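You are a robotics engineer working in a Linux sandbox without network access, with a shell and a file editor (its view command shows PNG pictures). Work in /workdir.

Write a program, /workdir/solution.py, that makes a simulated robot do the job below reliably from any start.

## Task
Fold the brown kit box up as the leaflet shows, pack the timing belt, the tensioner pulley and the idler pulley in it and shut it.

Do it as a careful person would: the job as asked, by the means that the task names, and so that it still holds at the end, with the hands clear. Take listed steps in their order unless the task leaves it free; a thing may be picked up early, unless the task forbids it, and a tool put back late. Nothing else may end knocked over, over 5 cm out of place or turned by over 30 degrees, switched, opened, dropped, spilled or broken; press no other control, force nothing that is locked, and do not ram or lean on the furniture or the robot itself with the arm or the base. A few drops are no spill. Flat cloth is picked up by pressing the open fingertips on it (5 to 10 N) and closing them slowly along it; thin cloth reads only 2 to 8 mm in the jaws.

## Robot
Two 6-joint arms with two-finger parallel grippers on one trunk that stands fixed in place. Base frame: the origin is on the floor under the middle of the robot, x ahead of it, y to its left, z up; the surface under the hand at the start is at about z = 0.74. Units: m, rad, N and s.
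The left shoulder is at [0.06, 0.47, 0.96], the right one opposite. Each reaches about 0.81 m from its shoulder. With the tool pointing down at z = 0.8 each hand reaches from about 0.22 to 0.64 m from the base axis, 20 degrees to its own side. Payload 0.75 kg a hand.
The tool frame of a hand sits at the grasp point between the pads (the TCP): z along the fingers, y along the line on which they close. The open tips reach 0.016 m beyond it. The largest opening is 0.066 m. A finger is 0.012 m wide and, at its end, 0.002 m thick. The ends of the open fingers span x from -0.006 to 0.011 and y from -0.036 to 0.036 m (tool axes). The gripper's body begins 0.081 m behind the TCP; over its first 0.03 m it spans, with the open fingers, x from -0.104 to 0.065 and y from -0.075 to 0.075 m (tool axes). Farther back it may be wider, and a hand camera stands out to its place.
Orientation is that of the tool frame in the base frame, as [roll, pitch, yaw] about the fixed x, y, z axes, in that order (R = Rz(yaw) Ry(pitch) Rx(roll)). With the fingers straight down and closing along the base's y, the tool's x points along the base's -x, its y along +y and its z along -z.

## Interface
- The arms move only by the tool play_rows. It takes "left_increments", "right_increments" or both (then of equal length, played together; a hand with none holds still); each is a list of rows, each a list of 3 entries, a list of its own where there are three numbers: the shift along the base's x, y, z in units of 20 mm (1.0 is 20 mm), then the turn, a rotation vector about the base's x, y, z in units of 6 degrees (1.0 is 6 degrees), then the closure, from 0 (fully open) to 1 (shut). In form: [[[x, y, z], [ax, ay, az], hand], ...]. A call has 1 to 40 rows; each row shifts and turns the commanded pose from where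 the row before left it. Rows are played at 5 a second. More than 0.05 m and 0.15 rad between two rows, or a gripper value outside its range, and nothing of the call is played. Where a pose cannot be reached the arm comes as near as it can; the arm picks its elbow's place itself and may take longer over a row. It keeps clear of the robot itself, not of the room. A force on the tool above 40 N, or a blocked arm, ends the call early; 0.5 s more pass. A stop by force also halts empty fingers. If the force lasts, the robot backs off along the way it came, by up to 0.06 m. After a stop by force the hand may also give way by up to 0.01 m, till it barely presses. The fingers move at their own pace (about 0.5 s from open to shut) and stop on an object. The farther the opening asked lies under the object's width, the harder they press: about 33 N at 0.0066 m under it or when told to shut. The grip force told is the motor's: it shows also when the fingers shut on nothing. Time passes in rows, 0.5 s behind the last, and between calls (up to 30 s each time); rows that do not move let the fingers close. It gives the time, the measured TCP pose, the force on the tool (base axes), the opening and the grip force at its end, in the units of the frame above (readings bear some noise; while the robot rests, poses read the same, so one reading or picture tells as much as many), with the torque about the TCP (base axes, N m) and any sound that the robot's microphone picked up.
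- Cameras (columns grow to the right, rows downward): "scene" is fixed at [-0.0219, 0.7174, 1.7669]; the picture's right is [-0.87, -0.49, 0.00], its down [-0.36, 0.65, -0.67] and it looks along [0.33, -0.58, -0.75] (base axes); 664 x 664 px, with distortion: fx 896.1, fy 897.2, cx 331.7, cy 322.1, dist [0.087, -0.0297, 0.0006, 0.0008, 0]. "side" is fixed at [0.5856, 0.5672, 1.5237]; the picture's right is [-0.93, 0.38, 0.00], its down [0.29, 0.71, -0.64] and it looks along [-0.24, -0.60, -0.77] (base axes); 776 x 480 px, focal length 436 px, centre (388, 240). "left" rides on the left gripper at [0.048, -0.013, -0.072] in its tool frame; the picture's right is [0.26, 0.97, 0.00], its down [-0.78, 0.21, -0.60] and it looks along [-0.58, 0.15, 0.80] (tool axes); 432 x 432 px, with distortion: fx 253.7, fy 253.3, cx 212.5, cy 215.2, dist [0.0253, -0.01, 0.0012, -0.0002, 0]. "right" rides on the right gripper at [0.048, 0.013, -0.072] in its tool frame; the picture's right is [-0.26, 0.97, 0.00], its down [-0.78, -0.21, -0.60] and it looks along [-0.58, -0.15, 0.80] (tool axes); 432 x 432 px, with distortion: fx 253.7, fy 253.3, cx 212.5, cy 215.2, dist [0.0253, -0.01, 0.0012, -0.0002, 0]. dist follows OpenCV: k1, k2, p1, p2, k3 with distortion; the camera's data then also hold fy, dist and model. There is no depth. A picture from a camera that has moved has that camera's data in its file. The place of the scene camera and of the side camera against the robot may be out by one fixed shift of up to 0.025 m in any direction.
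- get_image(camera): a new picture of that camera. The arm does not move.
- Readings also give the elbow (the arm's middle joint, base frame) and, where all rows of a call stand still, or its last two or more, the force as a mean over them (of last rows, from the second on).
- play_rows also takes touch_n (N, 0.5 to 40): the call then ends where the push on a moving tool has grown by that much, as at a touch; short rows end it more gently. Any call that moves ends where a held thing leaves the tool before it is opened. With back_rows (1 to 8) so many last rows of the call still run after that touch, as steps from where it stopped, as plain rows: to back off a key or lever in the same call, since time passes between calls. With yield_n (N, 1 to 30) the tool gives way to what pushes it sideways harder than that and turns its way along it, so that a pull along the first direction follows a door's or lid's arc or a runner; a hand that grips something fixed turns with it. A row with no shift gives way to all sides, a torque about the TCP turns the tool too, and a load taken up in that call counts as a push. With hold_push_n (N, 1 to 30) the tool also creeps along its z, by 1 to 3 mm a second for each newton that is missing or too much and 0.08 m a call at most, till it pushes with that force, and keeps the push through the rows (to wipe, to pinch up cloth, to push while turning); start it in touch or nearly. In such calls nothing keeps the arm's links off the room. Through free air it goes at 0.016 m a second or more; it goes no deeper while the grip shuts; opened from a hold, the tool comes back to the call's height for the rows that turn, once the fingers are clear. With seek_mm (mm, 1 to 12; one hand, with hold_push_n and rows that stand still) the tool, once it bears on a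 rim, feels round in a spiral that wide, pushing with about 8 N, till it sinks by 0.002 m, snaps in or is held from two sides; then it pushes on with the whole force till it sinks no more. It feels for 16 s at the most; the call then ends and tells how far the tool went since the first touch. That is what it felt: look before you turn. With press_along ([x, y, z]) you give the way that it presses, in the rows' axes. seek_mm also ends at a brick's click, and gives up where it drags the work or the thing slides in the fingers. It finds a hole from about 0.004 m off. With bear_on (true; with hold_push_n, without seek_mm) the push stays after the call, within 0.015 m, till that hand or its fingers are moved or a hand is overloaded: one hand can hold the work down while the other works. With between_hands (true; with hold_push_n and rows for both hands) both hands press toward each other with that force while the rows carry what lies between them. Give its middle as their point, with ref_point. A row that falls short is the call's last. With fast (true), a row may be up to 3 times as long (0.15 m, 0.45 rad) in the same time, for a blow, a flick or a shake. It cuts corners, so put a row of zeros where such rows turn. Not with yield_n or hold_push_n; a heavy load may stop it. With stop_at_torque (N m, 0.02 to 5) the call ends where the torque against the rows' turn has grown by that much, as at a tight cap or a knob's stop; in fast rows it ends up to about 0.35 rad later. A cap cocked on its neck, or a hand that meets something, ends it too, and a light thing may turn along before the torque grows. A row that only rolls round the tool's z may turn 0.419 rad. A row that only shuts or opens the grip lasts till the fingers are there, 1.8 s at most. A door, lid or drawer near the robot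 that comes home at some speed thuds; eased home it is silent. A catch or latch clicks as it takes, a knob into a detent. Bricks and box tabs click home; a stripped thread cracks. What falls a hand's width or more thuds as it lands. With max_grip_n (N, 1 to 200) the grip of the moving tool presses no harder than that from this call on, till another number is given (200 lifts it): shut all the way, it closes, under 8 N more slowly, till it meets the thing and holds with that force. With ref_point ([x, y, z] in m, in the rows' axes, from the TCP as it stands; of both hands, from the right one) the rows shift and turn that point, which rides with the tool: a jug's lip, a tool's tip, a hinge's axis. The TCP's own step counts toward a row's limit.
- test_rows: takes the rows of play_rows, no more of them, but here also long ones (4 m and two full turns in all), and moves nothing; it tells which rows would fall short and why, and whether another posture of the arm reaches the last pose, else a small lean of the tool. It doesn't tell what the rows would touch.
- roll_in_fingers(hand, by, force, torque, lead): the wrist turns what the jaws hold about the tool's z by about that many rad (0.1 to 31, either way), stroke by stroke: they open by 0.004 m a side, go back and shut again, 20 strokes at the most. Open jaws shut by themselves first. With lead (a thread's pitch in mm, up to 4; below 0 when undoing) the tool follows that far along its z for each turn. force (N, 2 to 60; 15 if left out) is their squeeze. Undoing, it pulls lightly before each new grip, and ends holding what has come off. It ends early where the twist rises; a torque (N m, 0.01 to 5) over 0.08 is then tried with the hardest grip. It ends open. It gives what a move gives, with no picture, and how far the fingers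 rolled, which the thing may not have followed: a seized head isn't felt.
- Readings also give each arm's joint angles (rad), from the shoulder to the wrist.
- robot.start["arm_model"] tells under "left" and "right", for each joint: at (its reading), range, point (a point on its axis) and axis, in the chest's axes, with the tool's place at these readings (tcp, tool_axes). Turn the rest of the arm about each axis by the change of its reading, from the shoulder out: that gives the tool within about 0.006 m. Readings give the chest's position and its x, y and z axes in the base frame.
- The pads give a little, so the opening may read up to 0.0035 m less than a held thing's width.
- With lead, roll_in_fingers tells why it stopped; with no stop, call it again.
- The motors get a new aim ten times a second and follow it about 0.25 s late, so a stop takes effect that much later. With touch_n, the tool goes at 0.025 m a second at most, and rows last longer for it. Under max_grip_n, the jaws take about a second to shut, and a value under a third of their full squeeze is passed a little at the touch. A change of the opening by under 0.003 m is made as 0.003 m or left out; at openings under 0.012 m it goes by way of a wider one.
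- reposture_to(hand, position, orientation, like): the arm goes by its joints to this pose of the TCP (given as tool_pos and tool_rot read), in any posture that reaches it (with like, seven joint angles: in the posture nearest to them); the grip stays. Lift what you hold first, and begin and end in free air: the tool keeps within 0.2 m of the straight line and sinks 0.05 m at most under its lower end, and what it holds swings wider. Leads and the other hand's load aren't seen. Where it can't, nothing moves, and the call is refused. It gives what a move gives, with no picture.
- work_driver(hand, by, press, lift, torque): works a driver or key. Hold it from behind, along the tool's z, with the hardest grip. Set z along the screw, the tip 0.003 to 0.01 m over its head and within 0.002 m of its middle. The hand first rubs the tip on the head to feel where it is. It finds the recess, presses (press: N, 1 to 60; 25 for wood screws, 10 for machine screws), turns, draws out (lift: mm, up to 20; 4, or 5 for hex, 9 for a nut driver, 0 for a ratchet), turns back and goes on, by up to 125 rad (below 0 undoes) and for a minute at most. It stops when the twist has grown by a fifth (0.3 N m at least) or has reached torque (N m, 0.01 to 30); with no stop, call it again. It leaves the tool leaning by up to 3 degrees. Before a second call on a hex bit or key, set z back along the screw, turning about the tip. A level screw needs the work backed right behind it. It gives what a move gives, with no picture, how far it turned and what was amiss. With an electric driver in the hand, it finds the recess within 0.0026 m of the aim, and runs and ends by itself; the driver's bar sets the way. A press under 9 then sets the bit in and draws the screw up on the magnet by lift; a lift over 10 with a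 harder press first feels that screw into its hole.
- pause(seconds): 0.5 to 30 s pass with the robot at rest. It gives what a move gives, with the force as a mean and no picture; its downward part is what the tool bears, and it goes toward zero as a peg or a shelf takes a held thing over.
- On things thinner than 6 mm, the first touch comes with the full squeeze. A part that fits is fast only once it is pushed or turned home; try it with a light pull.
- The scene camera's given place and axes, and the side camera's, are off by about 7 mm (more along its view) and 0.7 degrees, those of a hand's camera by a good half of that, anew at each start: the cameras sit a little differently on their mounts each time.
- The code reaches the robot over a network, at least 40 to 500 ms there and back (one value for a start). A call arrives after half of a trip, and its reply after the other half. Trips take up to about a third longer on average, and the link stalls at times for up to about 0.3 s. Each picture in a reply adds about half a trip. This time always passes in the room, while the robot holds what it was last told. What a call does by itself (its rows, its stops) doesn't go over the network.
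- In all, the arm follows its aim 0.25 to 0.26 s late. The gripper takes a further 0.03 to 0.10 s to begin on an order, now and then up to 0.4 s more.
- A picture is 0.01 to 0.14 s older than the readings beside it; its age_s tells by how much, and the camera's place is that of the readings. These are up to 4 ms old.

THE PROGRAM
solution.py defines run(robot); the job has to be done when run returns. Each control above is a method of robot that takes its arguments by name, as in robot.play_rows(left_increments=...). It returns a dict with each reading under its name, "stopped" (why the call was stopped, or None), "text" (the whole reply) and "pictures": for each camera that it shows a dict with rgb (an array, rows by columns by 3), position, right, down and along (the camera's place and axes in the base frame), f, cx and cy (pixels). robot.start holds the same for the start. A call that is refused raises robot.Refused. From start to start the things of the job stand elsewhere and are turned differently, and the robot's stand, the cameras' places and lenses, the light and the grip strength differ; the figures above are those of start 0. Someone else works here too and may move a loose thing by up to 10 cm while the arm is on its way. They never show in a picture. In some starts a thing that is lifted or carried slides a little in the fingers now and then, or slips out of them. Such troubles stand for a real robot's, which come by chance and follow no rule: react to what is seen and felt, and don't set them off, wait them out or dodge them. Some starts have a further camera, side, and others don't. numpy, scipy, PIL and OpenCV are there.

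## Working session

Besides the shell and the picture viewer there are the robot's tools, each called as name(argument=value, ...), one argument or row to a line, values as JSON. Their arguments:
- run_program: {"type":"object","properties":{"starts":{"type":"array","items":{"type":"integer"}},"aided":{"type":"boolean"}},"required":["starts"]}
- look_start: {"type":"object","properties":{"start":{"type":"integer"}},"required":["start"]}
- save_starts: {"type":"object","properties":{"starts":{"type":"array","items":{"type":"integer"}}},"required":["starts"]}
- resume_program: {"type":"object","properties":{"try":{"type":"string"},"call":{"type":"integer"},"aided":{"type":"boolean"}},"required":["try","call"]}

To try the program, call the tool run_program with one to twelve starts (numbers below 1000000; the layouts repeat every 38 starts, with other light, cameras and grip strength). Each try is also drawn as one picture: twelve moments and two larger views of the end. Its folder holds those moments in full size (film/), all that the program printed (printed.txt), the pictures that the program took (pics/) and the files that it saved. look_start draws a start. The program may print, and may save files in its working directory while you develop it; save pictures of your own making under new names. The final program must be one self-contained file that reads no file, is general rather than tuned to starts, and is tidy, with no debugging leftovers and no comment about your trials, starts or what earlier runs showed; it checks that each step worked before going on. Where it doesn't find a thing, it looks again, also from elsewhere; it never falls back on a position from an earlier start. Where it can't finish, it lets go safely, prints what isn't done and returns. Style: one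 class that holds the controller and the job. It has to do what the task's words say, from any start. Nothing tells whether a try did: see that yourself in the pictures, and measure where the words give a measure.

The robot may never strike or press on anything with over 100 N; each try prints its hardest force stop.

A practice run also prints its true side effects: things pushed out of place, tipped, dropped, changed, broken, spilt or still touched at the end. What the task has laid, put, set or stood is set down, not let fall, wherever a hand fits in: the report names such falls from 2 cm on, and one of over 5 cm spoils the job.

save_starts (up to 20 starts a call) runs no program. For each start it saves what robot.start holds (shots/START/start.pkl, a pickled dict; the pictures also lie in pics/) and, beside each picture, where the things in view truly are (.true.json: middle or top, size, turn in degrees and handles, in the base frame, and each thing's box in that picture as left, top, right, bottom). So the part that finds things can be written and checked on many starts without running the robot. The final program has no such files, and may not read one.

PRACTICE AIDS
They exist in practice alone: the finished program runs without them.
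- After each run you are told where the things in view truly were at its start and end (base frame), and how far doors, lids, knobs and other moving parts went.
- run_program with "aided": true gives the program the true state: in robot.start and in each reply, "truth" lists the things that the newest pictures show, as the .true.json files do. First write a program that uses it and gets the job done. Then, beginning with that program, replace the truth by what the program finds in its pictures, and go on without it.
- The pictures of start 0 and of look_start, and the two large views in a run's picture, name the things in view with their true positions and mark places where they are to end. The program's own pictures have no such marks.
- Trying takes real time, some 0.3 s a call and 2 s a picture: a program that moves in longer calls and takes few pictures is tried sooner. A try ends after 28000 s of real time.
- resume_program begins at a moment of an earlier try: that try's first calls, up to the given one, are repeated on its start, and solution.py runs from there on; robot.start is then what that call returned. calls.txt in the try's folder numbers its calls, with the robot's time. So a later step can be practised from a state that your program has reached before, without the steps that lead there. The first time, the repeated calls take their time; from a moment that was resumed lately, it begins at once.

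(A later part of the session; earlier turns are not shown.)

```bash
cd /workdir && cat src/20_cam.py src/25_track.py src/27_items.py
```

```text
    # ------------------------------------------------------------------- cameras

    def look(self, name):
        """A new picture; a hand's camera comes with the arm's joints and its place on the tool."""
        picture = dict(self.robot.get_image(camera=name)["pictures"][name], name=name)
        picture["axes"] = np.column_stack([picture["right"], picture["down"], picture["along"]])
        if name in HANDS:
            p, R = self.read_pose(name)
            picture.update(joints=self.joints(name), position=R.T @ (picture["position"] - p),
                           axes=R.T @ picture["axes"])
        return picture

    def viewpoint(self, picture, errors=None):
        name = picture["name"]
        e = self.errors[name] if errors is None else errors
        position, axes = picture["position"] + e[:3], turn(e[3:6]) @ picture["axes"]
        if name in HANDS:
            p, R = self.corrected(name, picture["joints"], e)
            return p + R @ position, R @ axes
        return position, axes

    def project(self, picture, points, view=None):
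        """Pixels of points in the base frame; those behind the camera land far outside the picture."""
        position, axes = view or self.viewpoint(picture)
        d = (points - position) @ axes
        depth = np.maximum(d[..., 2], 1e-3)
        x, y = np.clip(d[..., 0] / depth, -1.6, 1.6), np.clip(d[..., 1] / depth, -1.6, 1.6)
        if picture.get("dist") is not None:
            k1, k2, p1, p2, k3 = picture["dist"]
            r2 = np.minimum(x * x + y * y, 1.5)
            g = 1 + r2 * (k1 + r2 * (k2 + r2 * k3))
            x, y = (x * g + 2 * p1 * x * y + p2 * (r2 + 2 * x * x), y * g + p1 * (r2 + 2 * y * y) + 2 * p2 * x * y)
        return np.stack([picture["f"] * x + picture["cx"], picture.get("fy", picture["f"]) * y + picture["cy"]], -1)

    @staticmethod
    def sample(image, pixels, outside=np.nan):
        pixels = pixels.astype(np.float32)
        return cv2.remap(image, pixels[..., 0], pixels[..., 1], cv2.INTER_LINEAR,
                         borderMode=cv2.BORDER_CONSTANT, borderValue=(outside,) * 4)

    @staticmethod
    def colours(picture):
        """Per pixel: the brightness, and how brown it is, each blurred a little."""
        if "colours" not in picture:
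            rgb = cv2.GaussianBlur(picture["rgb"].astype(np.float32), (0, 0), 0.7)
            picture["colours"] = rgb.max(2), rgb[..., 0] - 1.25 * rgb[..., 2], rgb
        return picture["colours"]

    def box_axes(self, yaw):
        """u points away from the robot whichever way round the blank lies, so the frame may be left-handed."""
        return rot_z(yaw) * [self.sense, 1, 1]

    def world(self, points, box=None):
        """Points of the box frame (mm) in the base frame (m)."""
        x, y, yaw = self.box if box is None else box
        return np.asarray(points, float) * MM @ self.box_axes(yaw).T + [x, y, BENCH]

    def local(self, points):
        return (np.asarray(points) - [self.box[0], self.box[1], BENCH]) @ self.box_axes(self.box[2]) / MM

    def heading(self, direction):
        return self.box_axes(self.box[2]) @ np.asarray(direction, float)

    def rotation(self, axis, degrees):
        """A turn about an axis of the box frame, in the base frame."""
        return turn(self.heading(axis) * self.sense * np.radians(degrees))

    def placements(self, folds=None):
        """For each panel the turn and shift that take its flat points to where they are at these folds."""
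        folds = {**self.folds, **(folds or {})}
        placed = {}
        for name, (parent, crease, out, _) in PANELS.items():
            R, t = placed.get(parent, (np.eye(3), np.zeros(3)))
            fold = turn(np.cross(out, W) * np.radians(folds[name]))
            placed[name] = R @ fold, t + R @ (crease - fold @ crease)
        return placed

    # ------------------------------------------------------------ the flat blank

    def card_evidence(self, picture):
        """Per pixel: +1 on card, -1 on the bench and the like, 0 where it is too dark to tell."""
        bright, _, rgb = self.colours(picture)
        r, g, b = (rgb + 2).transpose(2, 0, 1)
        warmth = np.log(r / b)
        lit = np.clip((bright - 45) / 25, 0, 1)
        greenness = np.log(g / b) / np.maximum(warmth, 0.05)
        card = np.clip((warmth - 0.42) / 0.08, -1, 1)
        return (np.where((card > 0) & ((greenness < 0.35) | (greenness > 0.8)), -1, card) * lit).astype(np.float32)

    def find_blank(self, pictures, near=None):
        """The pose (x, y, yaw) at which the blank's outline best covers the card in these pictures."""
        cell, half = 0.004, 100
        centre, span = ((0.45, 0.0), (0.3, 0.45)) if near is None else (near[:2], (0.12, 0.12))
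        xs, ys = (c + cell * np.arange(-int(s / cell) - half, int(s / cell) + half + 1) for c, s in zip(centre, span))
        plane = np.stack([*np.meshgrid(xs, ys), np.full((len(ys), len(xs)), BENCH + CARD * MM)], -1)
        evidence = sum(self.sample(self.card_evidence(p), self.project(p, plane), 0) for p in pictures)
        outline = np.array([(u, v, 0) for u, v in OUTLINE] + [(-u, v, 0) for u, v in OUTLINE[::-1]])

        def match(yaw):
            shape = np.zeros((2 * half + 1,) * 2, np.uint8)
            corners = self.world(outline, (0, 0, yaw))[:, :2] / cell + half
            cv2.fillPoly(shape, [np.round(corners * 16).astype(np.int32)], 1, shift=4)
            template = 2.0 * shape - cv2.dilate(shape, np.ones((11, 11), np.uint8))
            score = cv2.matchTemplate(evidence, template.astype(np.float32), cv2.TM_CCORR)
            row, column = np.unravel_index(score.argmax(), score.shape)
            return score[row, column] / shape.sum() / len(pictures), xs[column + half], ys[row + half], yaw

        coarse = np.arange(-180, 180, 4) if near is None else np.degrees(near[2]) + np.arange(-12, 13, 3)
        best = max(match(yaw) for yaw in np.radians(coarse))
        best = max(match(best[3] + d) for d in np.radians([-2, -1, 0, 1, 2]))
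        return np.array(best[1:]), best[0]

    @staticmethod
    def rim_points():
        """Points along the flat blank's rim, and the outward direction at each."""
        points, outward = [], []
        for a, b in np.array(RIM, float):
            along = unit(b - a)
            for t in np.linspace(0, 1, max(2, int(np.linalg.norm(b - a) / 6))):
                for s in (1, -1):
                    u, v = a + (b - a) * t
                    points.append((s * u, v, CARD))
                    outward.append((s * along[1], -along[0], 0))
        return np.array(points), np.array(outward)

    def trace_rim(self, picture, points, outward, box, radius):
        """Where the card ends near these rim points: (points, their pixels, the rim's normal there)."""
        bright, brown, _ = self.colours(picture)
        view = self.viewpoint(picture)
        facing = (self.world(outward, (0, 0, box[2])) - BENCH * UP) * (view[0] - self.world(points, box))
        points = points - np.outer(facing.sum(1) > 0, UP * CARD / 2)
        pixel, beyond, along = (self.project(picture, self.world(points + d, box), view)
                                for d in (0, outward, np.cross(UP, outward)))
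        normal = (along - pixel)[:, ::-1] * [1, -1]
        normal /= np.linalg.norm(normal, axis=1, keepdims=True) + 1e-9
        normal *= np.sign(((beyond - pixel) * normal).sum(1))[:, None]
        offsets = np.arange(-radius - 4, radius + 4.01, 0.5)
        line = pixel[:, None] + normal[:, None] * offsets[:, None]
        profile, light = self.sample(brown, line), self.sample(bright, line)
        drop = np.nan_to_num(profile[:, 6:-10] - profile[:, 10:-6])
        i, k = np.arange(len(points)), drop[:, 1:-1].argmax(1) + 1
        curve = np.minimum(drop[i, k - 1] - 2 * drop[i, k] + drop[i, k + 1], -1e-6)
        offset = offsets[k + 8] + 0.25 * (drop[i, k - 1] - drop[i, k + 1]) / curve
        seen = (drop[i, k] > 12) & (light[i, k + 16] > 0.33 * light[i, k]) & (profile[i, k + 16] < 0.4 * profile[i, k])
        return points[seen], (pixel + normal * offset[:, None])[seen], normal[seen]

    def rim_misses(self, picture, trace, box, errors):
        points, pixels, normal = trace
        return ((self.project(picture, self.world(points, box), self.viewpoint(picture, errors)) - pixels) * normal).sum(1)

    # --------------------------------------------------------------- calibration

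    @staticmethod
    def error_sizes(name):
        """How far a camera's mount, and for a hand also its joints and its shoulder, may be out."""
        if name in HANDS:
            return np.r_[[0.006] * 3, [0.01] * 3, [0.012] * 3, [0.03] * 3, [0.002] * 3]
        return np.r_[[0.02] * 3, [0.015] * 3]

    def sight_blank(self, name):
        """Takes a picture of the flat blank and traces its rim; says whether enough of it was seen."""
        picture = self.look(name)
        box, _ = self.find_blank([picture], self.box)
        known, sizes = self.errors[name], self.error_sizes(name)[:6] * (4 if name in HANDS else 1)
        rim = self.rim_points()
        x = np.r_[box, np.zeros(6)]
        for radius in (14, 9, 5, 3):
            self.errors[name] = np.r_[known[:6] + x[3:], known[6:]]
            trace = self.trace_rim(picture, *rim, x[:3], radius)
            self.errors[name] = known
            if len(trace[0]) < 25:
                return False
            fit = least_squares(lambda x: np.r_[self.rim_misses(picture, trace, x[:3], np.r_[known[:6] + x[3:], known[6:]]),
                                                x[3:] / sizes], x, loss="cauchy", f_scale=radius / 5, x_scale=0.01)
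            x = fit.x
        good = np.abs(fit.fun[:-6]) < 1.0
        if good.sum() < 25 or good.mean() < 0.7:
            return False
        self.sightings.append((picture, [part[good] for part in trace]))
        return True

    def calibrate(self):
        """Fits the blank's pose and the errors of all cameras and joints to all sightings together."""
        names = list(self.errors)
        cuts = np.cumsum([3] + [len(self.errors[n]) for n in names])
        sizes = np.concatenate([self.error_sizes(n) for n in names])

        def misses(x):
            errors = dict(zip(names, np.split(x, cuts)[1:]))
            return np.concatenate([self.rim_misses(p, trace, x[:3], errors[p["name"]]) * np.sqrt(25 / len(trace[0]))
                                   for p, trace in self.sightings] + [0.5 * x[3:] / sizes])

        x = np.concatenate([self.box] + [self.errors[n] for n in names])
        fit = least_squares(misses, x, loss="soft_l1", x_scale=0.01)
        self.box = fit.x[:3]
        self.errors = dict(zip(names, np.split(fit.x, cuts)[1:]))

    def survey(self):
        """Finds the blank, then looks at it from both hands to learn where they truly are."""
        self.box, score = self.find_blank([self.look(name) for name in self.fixed])
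        for name in self.fixed:
            self.sight_blank(name)
        for hand, m in (("right", -1), ("left", 1)):
            middle = self.world((0, 60, 0))
            for place, lean, roll in (((-0.04, 0.16, 0.17), (0.0, -0.1), 0.0), ((-0.02, 0.12, 0.11), (0.0, -0.5), 1.3),
                                      ((-0.09, 0.14, 0.13), (-0.3, -0.3), 0.6), ((0.00, 0.13, 0.10), (0.4, -0.1), -0.9),
                                      ((-0.03, 0.10, 0.13), (0.1, -0.3), -1.8), ((-0.05, 0.12, 0.11), (0.2, -0.1), -3.1)):
                R = tool_axes((lean[0], m * lean[1], -1), (-np.sin(m * roll), np.cos(roll), 0))
                p = np.array([np.clip(middle[0], 0.38, 0.44), np.clip(middle[1], -0.04, 0.04), BENCH]) + np.multiply(place, (1, m, 1))
                self.move(hand, *self.swing(hand, p, R), (p, R), step=0.04)
                self.sight_blank(hand)
            self.move(hand, *self.swing(hand, *self.rest_pose(hand)), step=0.04)
        self.calibrate()
        if np.cos(self.box[2]) < 0:
            self.sense, self.front, self.back = -1, "left", "right"
        for hand in HANDS:
            self.goal[hand] = Pose(*self.corrected(hand, self.aim[hand]))

    # --------------------------------------------------------- following the box

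    def track(self, watch=()):
        self.fit_box(self.overlook(), watch)

    def fit_box(self, pictures, watch):
        pass

    # ------------------------------------------------------------ finding the parts

    def match_part(self, name, picture, centre, span):
        """The best match for a part's colour and shape, seen from above, in a region: (score, (x, y, yaw))."""
        cell, half = 0.0015, 42
        xs, ys = (c + cell * np.arange(-int(s / cell) - half, int(s / cell) + half + 1) for c, s in zip(centre, span))
        plane = np.stack([*np.meshgrid(xs, ys), np.full((len(ys), len(xs)), BENCH + PART_HEIGHT)], -1)
        r, g, b = (self.sample(self.colours(picture)[2], self.project(picture, plane), 0) + 10).transpose(2, 0, 1)
        x, y = np.meshgrid(*[cell * np.arange(-half, half + 1)] * 2)

        def scores(tint, depth):
            shape, near = np.clip(0.5 + depth / cell, 0, 1).astype(np.float32), (depth > -0.011).astype(np.float32)
            shape = (shape - shape.sum() / near.sum()) * near
            total, squares = (cv2.matchTemplate(t, near, cv2.TM_CCORR) for t in (tint, tint ** 2))
            spread = np.maximum(squares - total ** 2 / near.sum(), 0.012 * near.sum())
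            return cv2.matchTemplate(tint, shape, cv2.TM_CCORR) / np.sqrt(spread * (shape ** 2).sum())

        if name == BELT:
            blue = cv2.morphologyEx(np.clip(2 * np.log(b / r) - 0.2, 0, 1), cv2.MORPH_CLOSE, np.ones((7, 7)))

            def sleeve(yaw):
                along, across = x * np.cos(yaw) + y * np.sin(yaw), y * np.cos(yaw) - x * np.sin(yaw)
                score = scores(blue, np.minimum(SLEEVE / 2 - np.abs(along), PARTS[BELT].width / 2 - np.abs(across)))
                row, column = np.unravel_index(score.argmax(), score.shape)
                return score[row, column], (xs[column + half], ys[row + half], yaw)

            yaw = max(map(sleeve, np.radians(np.arange(-90, 90, 12))))[1][2]
            return max(map(sleeve, yaw + np.radians(np.arange(-8, 9, 2))))

        radius = np.hypot(x, y)
        orange = np.clip((np.log(r / g) - 0.4 * np.abs(np.log(g / b)) - 0.08) / 0.45, 0, 1)
        score = scores(orange, np.minimum(RING[1] - radius, radius - RING[0]))
        for _ in range(3):
            row, column = np.unravel_index(score.argmax(), score.shape)
            red = r[row:row + 2 * half + 1, column:column + 2 * half + 1]
            ring, rim = red[np.abs(radius - np.mean(RING)) < 0.003], red[np.abs(radius - 0.0235) < 0.0015]
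            if (np.percentile(rim, 20) < 0.58 * np.median(ring)) == (name == IDLER):
                return score[row, column], (xs[column + half], ys[row + half], 0.0)
            cv2.circle(score, (int(column), int(row)), 26, 0, -1)
        return 0.0, (*centre, 0.0)

    def find_part(self, name):
        """Where a part lies, as the cameras see it from afar; its hand looks from more places if need be."""
        hand = PARTS[name].hand
        m = np.sign(SHOULDER[hand][1])
        for x, y, z in ((0.40, 0.40, 1.0), (0.54, 0.33, 0.97), (0.30, 0.36, 0.97), (0.52, 0.52, 0.95), (0.40, 0.12, 1.02)):
            self.rise(hand, self.safe_height(hand))
            self.gap[hand] = OPENING
            self.go(hand, Pose(np.array([x, m * y, z]), tool_axes((0.15, 0, -1), V)))
            for camera in (hand, *self.fixed):
                score, place = self.match_part(name, self.look(camera), (0.5, m * 0.27), (0.28, 0.41))
                if score > (0.74 if camera == hand else 0.7):
                    return np.array(place)
        raise Trouble(f"the {name} isn't to be seen")
```

```bash
cd /workdir && cat src/30_touch.py src/40_fold.py
```

```text
    # ------------------------------------------------------- hands in the box frame

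    def stance(self, camera, lean_u=0.0, lean_v=0.0):
        """Tool axes: upright with the hand's camera toward that direction, then leant (degrees) so that the
        fingers point that far toward +u and +v."""
        fingers = unit([np.tan(np.radians(lean_u)), np.tan(np.radians(lean_v)), -1])
        axis = np.cross(-W, fingers)
        return self.axes(turn(axis / np.sinc(np.arccos(-fingers[2]) / np.pi)) @ unit(camera), fingers)

    def axes(self, camera, fingers):
        x, z = self.heading(camera), self.heading(fingers)
        return np.column_stack([x, np.cross(z, x), z])

    @staticmethod
    def lean_for(hand, place):
        """How far a tool has to lean away from its shoulder to reach a place in the base frame."""
        distance = np.linalg.norm((place - SHOULDER[hand])[:2])
        return np.degrees(np.arcsin(np.clip((distance - 0.555) / (HAND + TIP[2]), 0, 0.75)))

    def reaching(self, hand, place, least):
        """Tool axes leant away from the shoulder, by at least so many degrees, and enough to reach the place."""
        way = unit((place - SHOULDER[hand]) * [1, 1, 0])
        c, s = cos_sin(max(least, self.lean_for(hand, place)))
        return tool_axes(s * way - c * UP, np.cross(UP, way))

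    def at(self, point, R, finger=None, push=(0, 0, 0), gap=None):
        """The pose that puts a fingertip on a point (mm): the one on that side, or the middle between both."""
        side = 0 if finger is None else np.sign(R[:, 1] @ self.heading(finger))
        tip = TIP + [0, side * (OPENING if gap is None else gap) / 2, 0]
        return Pose(self.world(point) - R @ tip, R, self.heading(push), gap)

    def fingertip(self, hand, finger=None):
        p, R = self.pose(hand)
        side = 0 if finger is None else np.sign(R[:, 1] @ self.heading(finger))
        return self.local(p + R @ (TIP + [0, side * self.opening(hand) / 2, 0]))

    def on(self, panel, point, folds=None):
        """Where a point of a panel, given as on the flat blank, is."""
        R, t = self.placements(folds)[panel]
        return R @ np.asarray(point, float) + t

    def go(self, hand, *poses):
        """By the joints to the first pose, and straight on through the others."""
        self.move(hand, *self.swing(hand, *poses[0][:2]), *poses[1:], step=0.035)

    def approach(self, hand, gap, *poses):
        """Goes through free air with this opening, to a pose just short of the work."""
        if hand in self.pins:
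            self.rise(hand)
        self.gap[hand] = gap
        self.go(hand, *poses)
        self.learn(hand)

    def rise(self, hand, height=85):
        """Goes up till the fingertips are at least so high (mm), as straight as the arm's reach allows."""
        p, R = self.goal[hand][:2]
        self.pins.pop(hand, None)
        way = BENCH + height * MM - (p + R @ TIP)[2]
        if way > 0.005:
            wrist = p + UP * way - R[:, 2] * HAND - SHOULDER[hand]
            beyond = max(np.linalg.norm(wrist[:2]) - np.sqrt(0.585 ** 2 - wrist[2] ** 2), 0)
            self.move(hand, (p + UP * way - beyond * unit(wrist * [1, 1, 0]), R))

    def safe_height(self, hand):
        return 255 if hand == self.back and self.folds["back wall"] > 10 else 95

    def pin(self, hand, point, force, lean):
        """Holds the card down on the bench with the shut fingertips, unless it does so already."""
        if self.pins.get(hand) == point:
            return
        R, spot = self.stance((-1, -0.3 * np.sign(lean[1]), 0), *lean), np.array([*point, 0.0])
        self.approach(hand, 0, self.at(spot + 90 * W, R), self.at(spot + 14 * W, R))
        self.move(hand, self.at(spot + 6 * W, R), *[self.at(spot + 5 * W, R, push=-f * W) for f in (8, force)])
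        self.pins[hand] = point

    def grip_card(self, hand, pose):
        """Shuts the jaws gently on a panel, and feels whether it is there."""
        self.move(hand, *[pose._replace(gap=gap) for gap in (0.05, 0.035, 0.02, 0.01, 0, 0, 0)])
        if self.opening(hand) < 0.0008:
            raise Trouble("the jaws missed the card")

    def release_card(self, hand, pose, back):
        self.move(hand, pose._replace(gap=0.01), pose._replace(gap=0.02), pose.drawn_back(back))

    def overlook(self):
        """Brings the free hands to where their cameras see the box from the front and from the back."""
        ways = {}
        for hand, m in ((self.front, -1), (self.back, 1)):
            if hand not in self.pins:
                self.rise(hand, self.safe_height(hand))
                spot = (-20, 235, 280) if self.safe_height(hand) > 200 else (-20, 150 * m, 200)
                self.gap[hand] = OPENING
                ways[hand] = self.swing(hand, *self.at(spot, self.stance(m * V, 0, -15 * m))[:2])
        self.move_both(0.04, **ways)
        for hand in ways:
            self.learn(hand)
        return [self.look(name) for name in (*ways, *self.fixed)]

    def let_go(self):
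        """Eases both hands off whatever they touch or hold, and draws them back."""
        for hand in HANDS:
            self.goal[hand] = Pose(*self.pose(hand))
        for hand in (self.back, self.front):
            pose = self.goal[hand]
            gap = min(self.opening(hand) + 0.016, OPENING)
            self.play({hand: [pose._replace(gap=gap)] * 3}, max_grip_n=200)
            self.move(hand, pose.drawn_back(0.05), step=0.012)
            self.learn(hand)
        self.pins.clear()

    # ------------------------------------------------------------ sides and ears

    def bench_pose(self):
        """Where the blank is folded: in front of the robot, its front toward one hand and its lid toward the other."""
        return self.posed(0.43, -0.08, 0)

    def posed(self, x, y, degrees):
        """A pose of the box, given as for a box whose front is on the robot's right."""
        yaw = np.radians(degrees) if self.sense > 0 else np.pi - np.radians(degrees)
        return np.array([x, self.sense * y, self.box[2] + (yaw - self.box[2] + np.pi) % (2 * np.pi) - np.pi])

    def slide_blank(self):
        """Drags the flat blank to its place with one fingertip of each hand."""
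        spots = {self.front: np.array([0, -100, CARD + 1]), self.back: np.array([30, 190, CARD + 1])}
        start, end = self.box, self.bench_pose()

        def pose(hand, up=0, force=0, drag=0):
            place = self.world(spots[hand])
            way = self.world(spots[hand], end) - self.world(spots[hand], start)
            pose = self.at(spots[hand] + up * W, self.reaching(hand, place, 8))
            return pose._replace(push=drag * way / (np.linalg.norm(way) + 0.005) - force * UP)

        for hand in HANDS:
            self.approach(hand, 0, pose(hand, 70), pose(hand, 12))
        ways = {hand: [pose(hand, 3), pose(hand, 0, 4), pose(hand, 0, 8)] for hand in HANDS}
        for self.box in blend([start, end], 14):
            for hand in HANDS:
                ways[hand].append(pose(hand, 0, 8, 3))
        self.play({hand: way + [pose(hand, 0, 6), pose(hand, 4), pose(hand, 30)] for hand, way in ways.items()})

    def swung(self, panel, angle):
        """The way out along a panel from its crease, and its inner face's normal, at a fold angle."""
        R = self.placements({panel: angle})[panel][0]
        return R @ PANELS[panel][2], R[:, 2]

    def pick_up_ear(self, k):
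        """Presses a fingertip against a flat front ear's edge and raises that by friction, on an arc about its crease."""
        hand, R, edge = self.front, self.stance(-U, 6 + 6 * k, 5), np.array([118.0 * k, -148.9, 0])
        self.pin(self.back, (5, 60), 20, (20, -42))
        self.approach(hand, OPENING, self.at(edge - 8 * V + 85 * W, R, -V), self.at(edge - 8 * V + 10 * W, R, -V))
        self.move(hand, self.at(edge - 5 * V + 3 * W, R, -V), self.at(edge - 5 * V, R, -V, -5 * W))
        edge[2] = self.fingertip(hand, -V)[2]
        self.move(hand, *[self.at(edge, R, -V, push * V - 4 * W) for push in (3, 6.5, 10)])
        crease = self.fingertip(hand, -V) + 60.7 * V
        rays = [s * W - c * V for c, s in map(cos_sin, range(0, 61, 5))]
        self.move(hand, *[self.at(crease + 60.7 * ray, R, -V, -9 * ray) for ray in rays],
                  self.at(crease + 60.7 * rays[-1], R, -V, -3 * rays[-1]), self.at(crease + 68.7 * rays[-1], R, -V))
        self.folds["front ear", k] = 27

    def lift_side(self, k):
        """Grips the raised front ear, and with it lifts the side far enough for a finger to get behind that."""
        hand, (ray, normal) = self.front, self.swung(("front ear", k), 50)
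        R = self.rotation(normal, -14 if k == NEAR else 0) @ self.stance(-U, 0, 40)
        spot = np.array([131 * k, -88.2, CARD / 2]) + 16 * ray
        self.pin(self.back, (5, 60), 20, (20, -42))
        self.approach(hand, OPENING, self.at((131 * k, -175, 70), R, -V), self.at((131 * k, -166, 12), R, -V))
        self.move(hand, self.at((131 * k, -156, 6), R, -V), self.at((131 * k, -120, 7), R, -V), self.at(spot - 5 * normal, R, -V),
                  *[self.at(spot - 5 * normal, R, -V, gap=gap) for gap in (0.055, 0.044, 0.033, 0.022, 0.013)],
                  *[self.at(spot, R, gap=0)] * 4)
        if self.opening(hand) < 0.0008:
            raise Trouble("the jaws missed the ear")
        way = [self.at(spot, R).turned(self.rotation(V, -k * a), self.world((96.5 * k, 0, CARD / 2))) for a in range(5, 51, 5)]
        self.move(hand, *way)
        self.wait(4)
        self.move(hand, *way[:3:-1])
        self.release_card(hand, way[4], 0.06)
        self.folds.update({("side", k): 25, ("front ear", k): 27})

    def sweep_way(self, k, R, angles, force):
        """Poses in which the outer fingertip bears on a side near its edge, at these fold angles."""
        side, out = ("side", k), k * U
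        down = unit(R[:, 2] @ self.box_axes(self.box[2]) * [1, 0, 1])
        pad = k * np.cross(V, down)
        way = []
        for angle in angles:
            ray, normal = self.swung(side, angle)
            edge = self.on(side, (144.7 * k, -60, 0), {side: angle})
            if down @ normal < 0:
                way.append(self.at(edge + down * np.clip((3 - edge[2]) / down[2], 0, 12), R, out, force * pad))
            else:
                way.append(self.at(edge - 9 * ray, R, out, force * normal))
        return way

    def sweep_side(self, k):
        """Pushes a lifted side up and far over, so that it springs back to upright.  Half way, the other finger
        twists the front ear outward, which would else prop the side up."""
        hand, side, out = self.front, ("side", k), k * U
        R = self.stance(-V, 15, 3) if k == NEAR else self.stance(V, -8, 25)
        self.pin(self.back, (5, 60), 20, (20, -42))
        self.approach(hand, OPENING, *[self.at((151.7 * k, -60, w), R, out) for w in (85, 5)])
        spot = self.on(side, (135.7 * k, -60, 0), {side: 88})
        twist = [self.at(spot + 6 * cos_sin(a)[1] * out, turn(R[:, 2] * np.radians(-k * self.sense * a)) @ R, out + V, -5 * out)
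                 for a in np.linspace(0, 83 - 3 * k, 14)]
        self.move(hand, *self.sweep_way(k, R, (20, 24), 1), *self.sweep_way(k, R, (28, 32, 36), 3),
                  *self.sweep_way(k, R, range(40, 91, 5), 5))
        self.move(hand, *twist)
        self.move(hand, *twist[::-2], twist[0], *self.sweep_way(k, R, range(95, 121, 5), 5),
                  *self.sweep_way(k, R, range(125, 151, 5), 6), *self.sweep_way(k, R, np.linspace(154, 168, 5), 7))
        self.wait(10)
        self.move(hand, *self.sweep_way(k, R, np.linspace(168, 75, 8), 0))
        self.folds.update({side: 88, ("front ear", k): -20, ("back ear", k): -20})

    def turn_ear(self, k):
        """Grips a front ear from above and turns it in."""
        hand, ear, side = self.front, ("front ear", k), ("side", k)

        def pose(angle, slope=85, up=0):
            folds = {ear: angle, side: slope}
            Q = self.placements(folds)[ear][0]
            return self.at(self.on(ear, ((125 + up) * k, -124.2, CARD / 2), folds), self.axes(-k * Q @ V, -k * Q @ U))

        start, slope = self.folds[ear], np.clip(self.folds[side], 82, 92)
        self.pin(self.back, (-10, 62), 12, (12, -40))
        self.approach(hand, OPENING, pose(start, slope, 60), pose(start, slope, 28))
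        self.move(hand, pose(start, slope), step=0.012)
        self.grip_card(hand, pose(start, slope))
        self.move(hand, *map(pose, np.linspace(start, 140, 24)))
        self.wait(6)
        self.move(hand, *map(pose, np.linspace(140, 80, 9)))
        self.release_card(hand, pose(80), 0.05)
        self.folds.update({ear: 82, side: 85})

    def sweep_ear(self, k):
        """Pushes a back ear in with the shut fingers."""
        hand, ear = self.back, ("back ear", k)
        R = self.reaching(hand, self.world((110 * k, 85, 0)), 15)

        def pose(angle):
            return self.at(self.on(ear, (142 * k, 130.2, -10), {ear: angle}), R).drawn_back(-0.018)

        start = self.folds[ear] - 30
        self.rise(hand, 95)
        self.pin(self.front, (-10, -62), 12, (5, 35))
        self.approach(hand, 0, pose(start).shifted(0.055 * UP), pose(start))
        self.move(hand, *map(pose, np.linspace(start, 148, 21)))
        self.wait(6)
        self.move(hand, *map(pose, np.linspace(148, 65, 7)))
        self.folds[ear] = 84

    # ----------------------------------------------------------------- front wall

    def roll_pose(self, wall, over, u=0):
        """The inner finger behind the inner wall's edge, with the front wall at an angle and the rest rolled so far over."""
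        top = np.interp(over, (0, 25, 110), (0, 13, 96))
        folds, total = {"front wall": wall, "wall top": top, "inner wall": over - top}, wall + over
        spot = self.on("inner wall", (u, np.interp(total, (40, 80, 188, 228), (-182, -178, -180, -190)), 0), folds)
        spot[1] -= np.interp(over, (60, 120), (2, 0))
        lean = np.interp(total, (90, 180, 215, 240), (40, 35, 18, 2))
        gap = np.clip((spot[1] + 93.1 + np.interp(over, (0, 30, 90, 115), (0, 7, 6, 0))) * MM / cos_sin(lean)[0], 0, OPENING)
        push = self.placements(folds)["inner wall"][0][:, 2] * np.interp(total, (30, 90, 120), (1, 2.5, 5))
        if over < 90:
            gap = max(gap, np.interp(wall, (42, 88), (0, 0.05)))
        return self.at(spot, self.stance(-U, 0, lean), V, push * W if over > 90 else push, gap)

    def lift_front(self):
        """One hand tips the box by its near side, the other slips under the front wall and starts its crease."""
        front, back, u = self.front, self.back, -78
        R, hold = self.stance(-U, 0, 40), self.at((-96.5, 10, 26), self.stance(V, 0, -25))
        self.approach(front, 0, self.at((u, -215, 85), R), self.at((u, -215, 9), R))
        self.approach(back, 0.04, hold.shifted(0.07 * UP), hold.shifted(0.03 * UP))
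        self.move(back, hold)
        self.set_grip(back, 0)
        if self.opening(back) < 0.0008:
            raise Trouble("the jaws missed the side")
        self.move(back, hold.shifted(0.028 * UP), step=0.008)
        self.move(front, self.at((u, -178, 6), R), step=0.012)
        self.move(back, hold, hold._replace(push=-12 * UP), step=0.008)
        self.move(front, *[self.roll_pose(a, 0, u) for a in range(15, 56, 5)])
        self.wait(2)
        self.move(front, *[self.roll_pose(a, 0, u) for a in range(45, 10, -8)], self.at((u, -215, 20), R))
        self.move(back, hold, hold._replace(gap=0.01), hold._replace(gap=0.03))
        self.folds["front wall"] = 16

    def roll_front(self):
        """Raises the front wall, rolls the inner wall over the ears, and presses its tabs into their slots."""
        hand, R = self.front, self.stance(-U, 0, 0)
        self.pin(self.back, (15, 55), 20, (12, -30))
        self.approach(hand, 0, *[self.at((0, -210, w), self.stance(-U, 0, 40)) for w in (85, 13)])
        self.move(hand, *[self.roll_pose(wall, 0) for wall in range(15, 86, 5)])
        self.move(hand, *[self.roll_pose(88, over) for over in range(0, 127, 9)])
        self.move(hand, *[self.roll_pose(88, over) for over in (134, 143, 152)])
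        self.move(hand, self.at((0, -93.1, 6), R, -V, gap=0.03), self.at((0, -93.1, 4), R, -V, -2 * W, 0.03))
        self.move(hand, *[self.at((0, -93.1 + max(gap * 500, 4.8), 4), R, gap=gap)
                          for gap in (0.024, 0.018, 0.012, 0, 0) for _ in range(3)])
        for force in (14, 22, 28, 33):
            self.move(hand, *[self.at((0, -88.3, self.fingertip(hand)[2]), R, push=-force * W)] * 3)
            if "click" in self.reading["text"]:
                break
        self.move(hand, *[self.at((0, -88.3, self.fingertip(hand)[2]), R, gap=gap) for gap in (0, 0, 0.024, 0.024)])
        self.folds.update({"front wall": 89.5, "wall top": 81, "inner wall": 98})
        self.folds.update({(name, k): 90 for name in ("side", "front ear") for k in (NEAR, FAR)})

    def rim_pose(self, tilt=0.0, push=0.0, up=0.0):
        """The grip from above on the rolled front wall, with the box tipped forward by so many degrees."""
        pose = self.at((0, -88.3, 20 + up), self.stance(-U), push=-push * W)
        return pose.turned(self.rotation(U, tilt), self.world((0, -93.1, 0)))

    def take_rim(self):
        hand = self.front
        self.approach(hand, 0.04, self.rim_pose(up=75), self.rim_pose(up=40))
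        self.move(hand, self.rim_pose(), step=0.015)
        self.set_grip(hand, 0)
        if self.opening(hand) < 0.005:
            raise Trouble("the jaws missed the front wall")

    def leave_rim(self):
        self.move(self.front, *[self.rim_pose()._replace(gap=gap) for gap in (0, 0, 0.024, 0.024)])

    def carry_box(self, to, push):
        """Takes the box by its front wall to a pose, and holds it down there."""
        self.take_rim()
        way = [self.rim_pose(2, up=3)]
        for self.box in blend([self.box, to], 10):
            way.append(self.rim_pose(2, up=3))
        self.move(self.front, *way, self.rim_pose(), self.rim_pose(0, push / 2), self.rim_pose(0, push))

    # ------------------------------------------------------- back wall, wings and flap

    def wing_pose(self, k, angle, folds=None, slant=30, radius=29):
        """The jaws on a wing at an angle, so far from its crease; they come from the lid's end and slant inward."""
        wing, (c, s) = ("wing", k), cos_sin(slant)
        folds = {**(folds or {}), wing: angle}
        Q = self.placements(folds)[wing][0]
        return self.at(self.on(wing, ((92 + radius) * k, 276, CARD / 2), folds),
                       self.axes(Q @ (s * V - k * c * U), Q @ (-c * V - k * s * U)))

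    def raise_back(self):
        """Tips the box forward so that the lid is in the air, grips that by a wing and raises the back wall with it."""
        front, back, tilt = self.front, self.back, 35
        start, end = self.box, self.posed(0.41, 0.0, 16)

        def pose(wall, lid, tilt=0):
            return self.wing_pose(NEAR, 0, {"base": tilt, "back wall": wall, "lid": lid})

        self.box = end
        grip = pose(self.folds["back wall"] - 1, self.folds["lid"] - 1, tilt)
        self.box = start
        self.approach(back, OPENING, grip.drawn_back(0.11))
        self.take_rim()
        way = [self.rim_pose(t, up=t / 3) for t in (4, 8, 12)]
        for self.box, t in zip(blend([start, end], 10), blend([12, tilt], 10)):
            way.append(self.rim_pose(t, up=4))
        self.move(front, *way, self.rim_pose(tilt))
        try:
            self.move(back, grip.drawn_back(0.035))
            self.learn(back)
            self.move(back, grip, step=0.015)
            self.grip_card(back, grip)
        except Trouble:
            self.move(back, grip._replace(gap=OPENING), grip.drawn_back(0.11))
            self.move(front, *[self.rim_pose(t) for t in blend([tilt, 0], 10)])
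            raise
        shares = np.linspace(0, 1, 12)
        self.play({front: [self.rim_pose(tilt * (1 - t), 8 * t * t) for t in shares],
                   back: [pose(40 * t, 18 * t, tilt * (1 - t)) for t in shares]})
        self.move(back, *[pose(wall, 18) for wall in np.linspace(44, 93, 13)])
        self.wait(6)
        self.move(back, *[pose(*angles) for angles in blend([(93, 18), (44, 6)], 10)])
        self.release_card(back, pose(44, 6), 0.07)
        self.leave_rim()
        self.folds.update({"back wall": 41, "lid": 6})

    def turn_wing(self, k):
        """Grips a wing and turns it in as far as the finger between it and the lid allows."""
        hand, start = self.back, self.folds["wing", k]
        self.carry_box(self.posed(0.41, 0.0, 16), 8)
        grip = self.wing_pose(k, start)
        self.approach(hand, OPENING, grip.drawn_back(0.075).shifted(0.05 * UP), grip.drawn_back(0.075), grip.drawn_back(0.035))
        self.move(hand, grip, step=0.015)
        self.grip_card(hand, grip)
        self.move(hand, *[self.wing_pose(k, angle) for angle in np.linspace(start, 138, 22)])
        self.wait(6)
        self.move(hand, *[self.wing_pose(k, angle) for angle in np.linspace(138, 83, 9)])
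        self.release_card(hand, self.wing_pose(k, 83), 0.07)
        self.leave_rim()
        self.folds["wing", k] = 80

    def pinch_wing(self, k):
        """Squeezes a wing and the lid together like pliers, so that the wing springs back to square."""
        hand = self.back

        def pose(angle):
            half = (180 - angle) / 2
            (c, s), depth = cos_sin(half), np.interp(angle, (95, 120, 145, 160), (34, 39, 52, 56))
            pose = self.wing_pose(k, -half, slant=35, radius=4.3 - depth * c)
            return pose._replace(gap=((depth + min(depth, 40)) * s + CARD * c) * MM)

        self.carry_box(self.posed(0.41, 0.0, 16) if k == FAR else self.posed(0.42, 0.0, -8), 24)
        wide = pose(95)._replace(gap=OPENING)
        outside = [wide.drawn_back(0.07).shifted(0.05 * UP), wide.drawn_back(0.07)]
        self.approach(hand, OPENING, *outside, wide.drawn_back(0.045))
        self.move(hand, wide, step=0.012)
        self.move(hand, *[pose(a) for a in (90, 100, 110, 120, 128, 136, 144, 150, 156, 162, 162) for _ in range(2)])
        self.wait(5)
        self.move(hand, *map(pose, (150, 135, 120, 108, 95)), wide, *outside[::-1])
        self.leave_rim()
        self.folds["wing", k] = 92

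    def bend_flap(self):
        """Grips the flap and bends it in; its spring is what holds the lid shut later."""
        hand, start = self.back, [self.folds[name] for name in ("back wall", "lid", "flap")]

        def pose(wall, lid, flap):
            folds = {"back wall": wall, "lid": lid, "flap": flap}
            return self.at(self.on("flap", (0, 330, CARD / 2), folds), self.axes(-U, -self.placements(folds)["flap"][0] @ V))

        self.carry_box(self.posed(0.40, 0.01, -2), 8)
        grip = pose(*start)
        self.approach(hand, OPENING, grip.drawn_back(0.06), grip.drawn_back(0.04))
        self.move(hand, grip, step=0.015)
        self.grip_card(hand, grip)
        self.move(hand, *[pose(*angles) for angles in blend([start, (38, 0, 115)], 24)])
        self.wait(4)
        self.move(hand, *[pose(*angles) for angles in blend([(38, 0, 115), (44, 0, 68)], 8)])
        self.release_card(hand, pose(44, 0, 68), 0.05)
        self.leave_rim()
        self.folds.update({"back wall": 38, "lid": 7, "flap": 64})

    # ------------------------------------------------------------------- shutting

    def hinge_pose(self, wall, lid, distance, push=0):
        """The upper finger on the lid, so far from its crease; when near that, the lower one is on the back wall."""
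        lean = np.interp(lid, (0, 50, 70, 90), (-54, -49.5, -32, -14))
        spot = self.on("lid", (0, 139.6 + distance, 0), {"back wall": wall, "lid": lid})
        return self.at(spot, self.stance(-U, 0, lean), -V, -push * V, OPENING)

    def shut_lid(self):
        """One hand brings the back wall and the lid over; the other steadies the box, tucks the flap in and presses
        the lid down level."""
        front, back, R = self.front, self.back, self.stance(-U, 0, 50)

        def hold(lid, push):
            return self.hinge_pose(90, lid, np.interp(lid, (50, 70, 90), (55.3, 58.5, 62.6)), push)

        def tuck(lid, flap, radius, push):
            spot = self.on("flap", (0, 312.6 + radius, -1), {"back wall": 90, "lid": lid, "flap": flap})
            return self.at(spot, R, push=push * V)

        def press(lid, up=0, push=0):
            spot = self.on("lid", (0, 292.6, -up), {"back wall": 90, "lid": lid})
            return self.at(spot, self.stance(-U, 0, 25), push=-push * W)

        behind, along = self.hinge_pose(22, 0, 160), self.heading(V)
        self.approach(front, 0, self.at((0, -120, 100), R), self.at((0, -105, 32), R))
        self.move(front, self.at((0, -95, 32), R))
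        self.approach(back, OPENING, behind.shifted(0.09 * along + 0.13 * UP), behind.shifted(0.09 * along), behind)
        keys = ((22, 0, 160, 0), (40, 5, 155, 0), (55, 15, 140, 0), (68, 22, 110, 0), (78, 30, 70, 3), (88, 45, 55, 3), (90, 52, 55.5, 3))
        self.move(back, *[self.hinge_pose(*key) for key in blend(keys, 5)], *[hold(lid, 3) for lid in (54, 56, 58, 60)])
        self.move(front, self.at((0, -140, 32), R))
        self.move(back, *[hold(lid, 3) for lid in (63, 66, 69, 72)])
        self.move(front, *[tuck(72, 60, 28, 0).shifted(-d * along) for d in (0.04, 0.015)])
        self.learn(front)
        keys = blend(((72, 55, 28, 0), (72, 80, 28, 2), (72, 95, 27, 4), (72, 106, 26, 5), (76, 104, 25, 5), (80, 102, 25, 5)), 4)
        self.move_both(**{front: [tuck(*key) for key in keys], back: [hold(key[0], 3 + key[3]) for key in keys]})
        self.move(back, hold(82, 5))
        self.move(front, tuck(80, 102, 25, 0).shifted(0.002 * UP - 0.015 * along), press(80, 15).shifted(-0.05 * along), press(80, 12))
        self.move(front, *[press(lid, 0, 4) for lid in (81, 83, 85, 87, 89)])
        for push in (4, 6, 9, 13):
            self.move(front, press(90, 0, push), press(90, 0, push))
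            if self.fingertip(front)[2] < 51.5:
                break
        self.wait(15)
        self.move(back, hold(82, 0).shifted(0.03 * (along + UP)))
        self.move(front, press(90, 20), step=0.005)
        self.folds.update({"back wall": 88, "lid": 92, "flap": 87})
```

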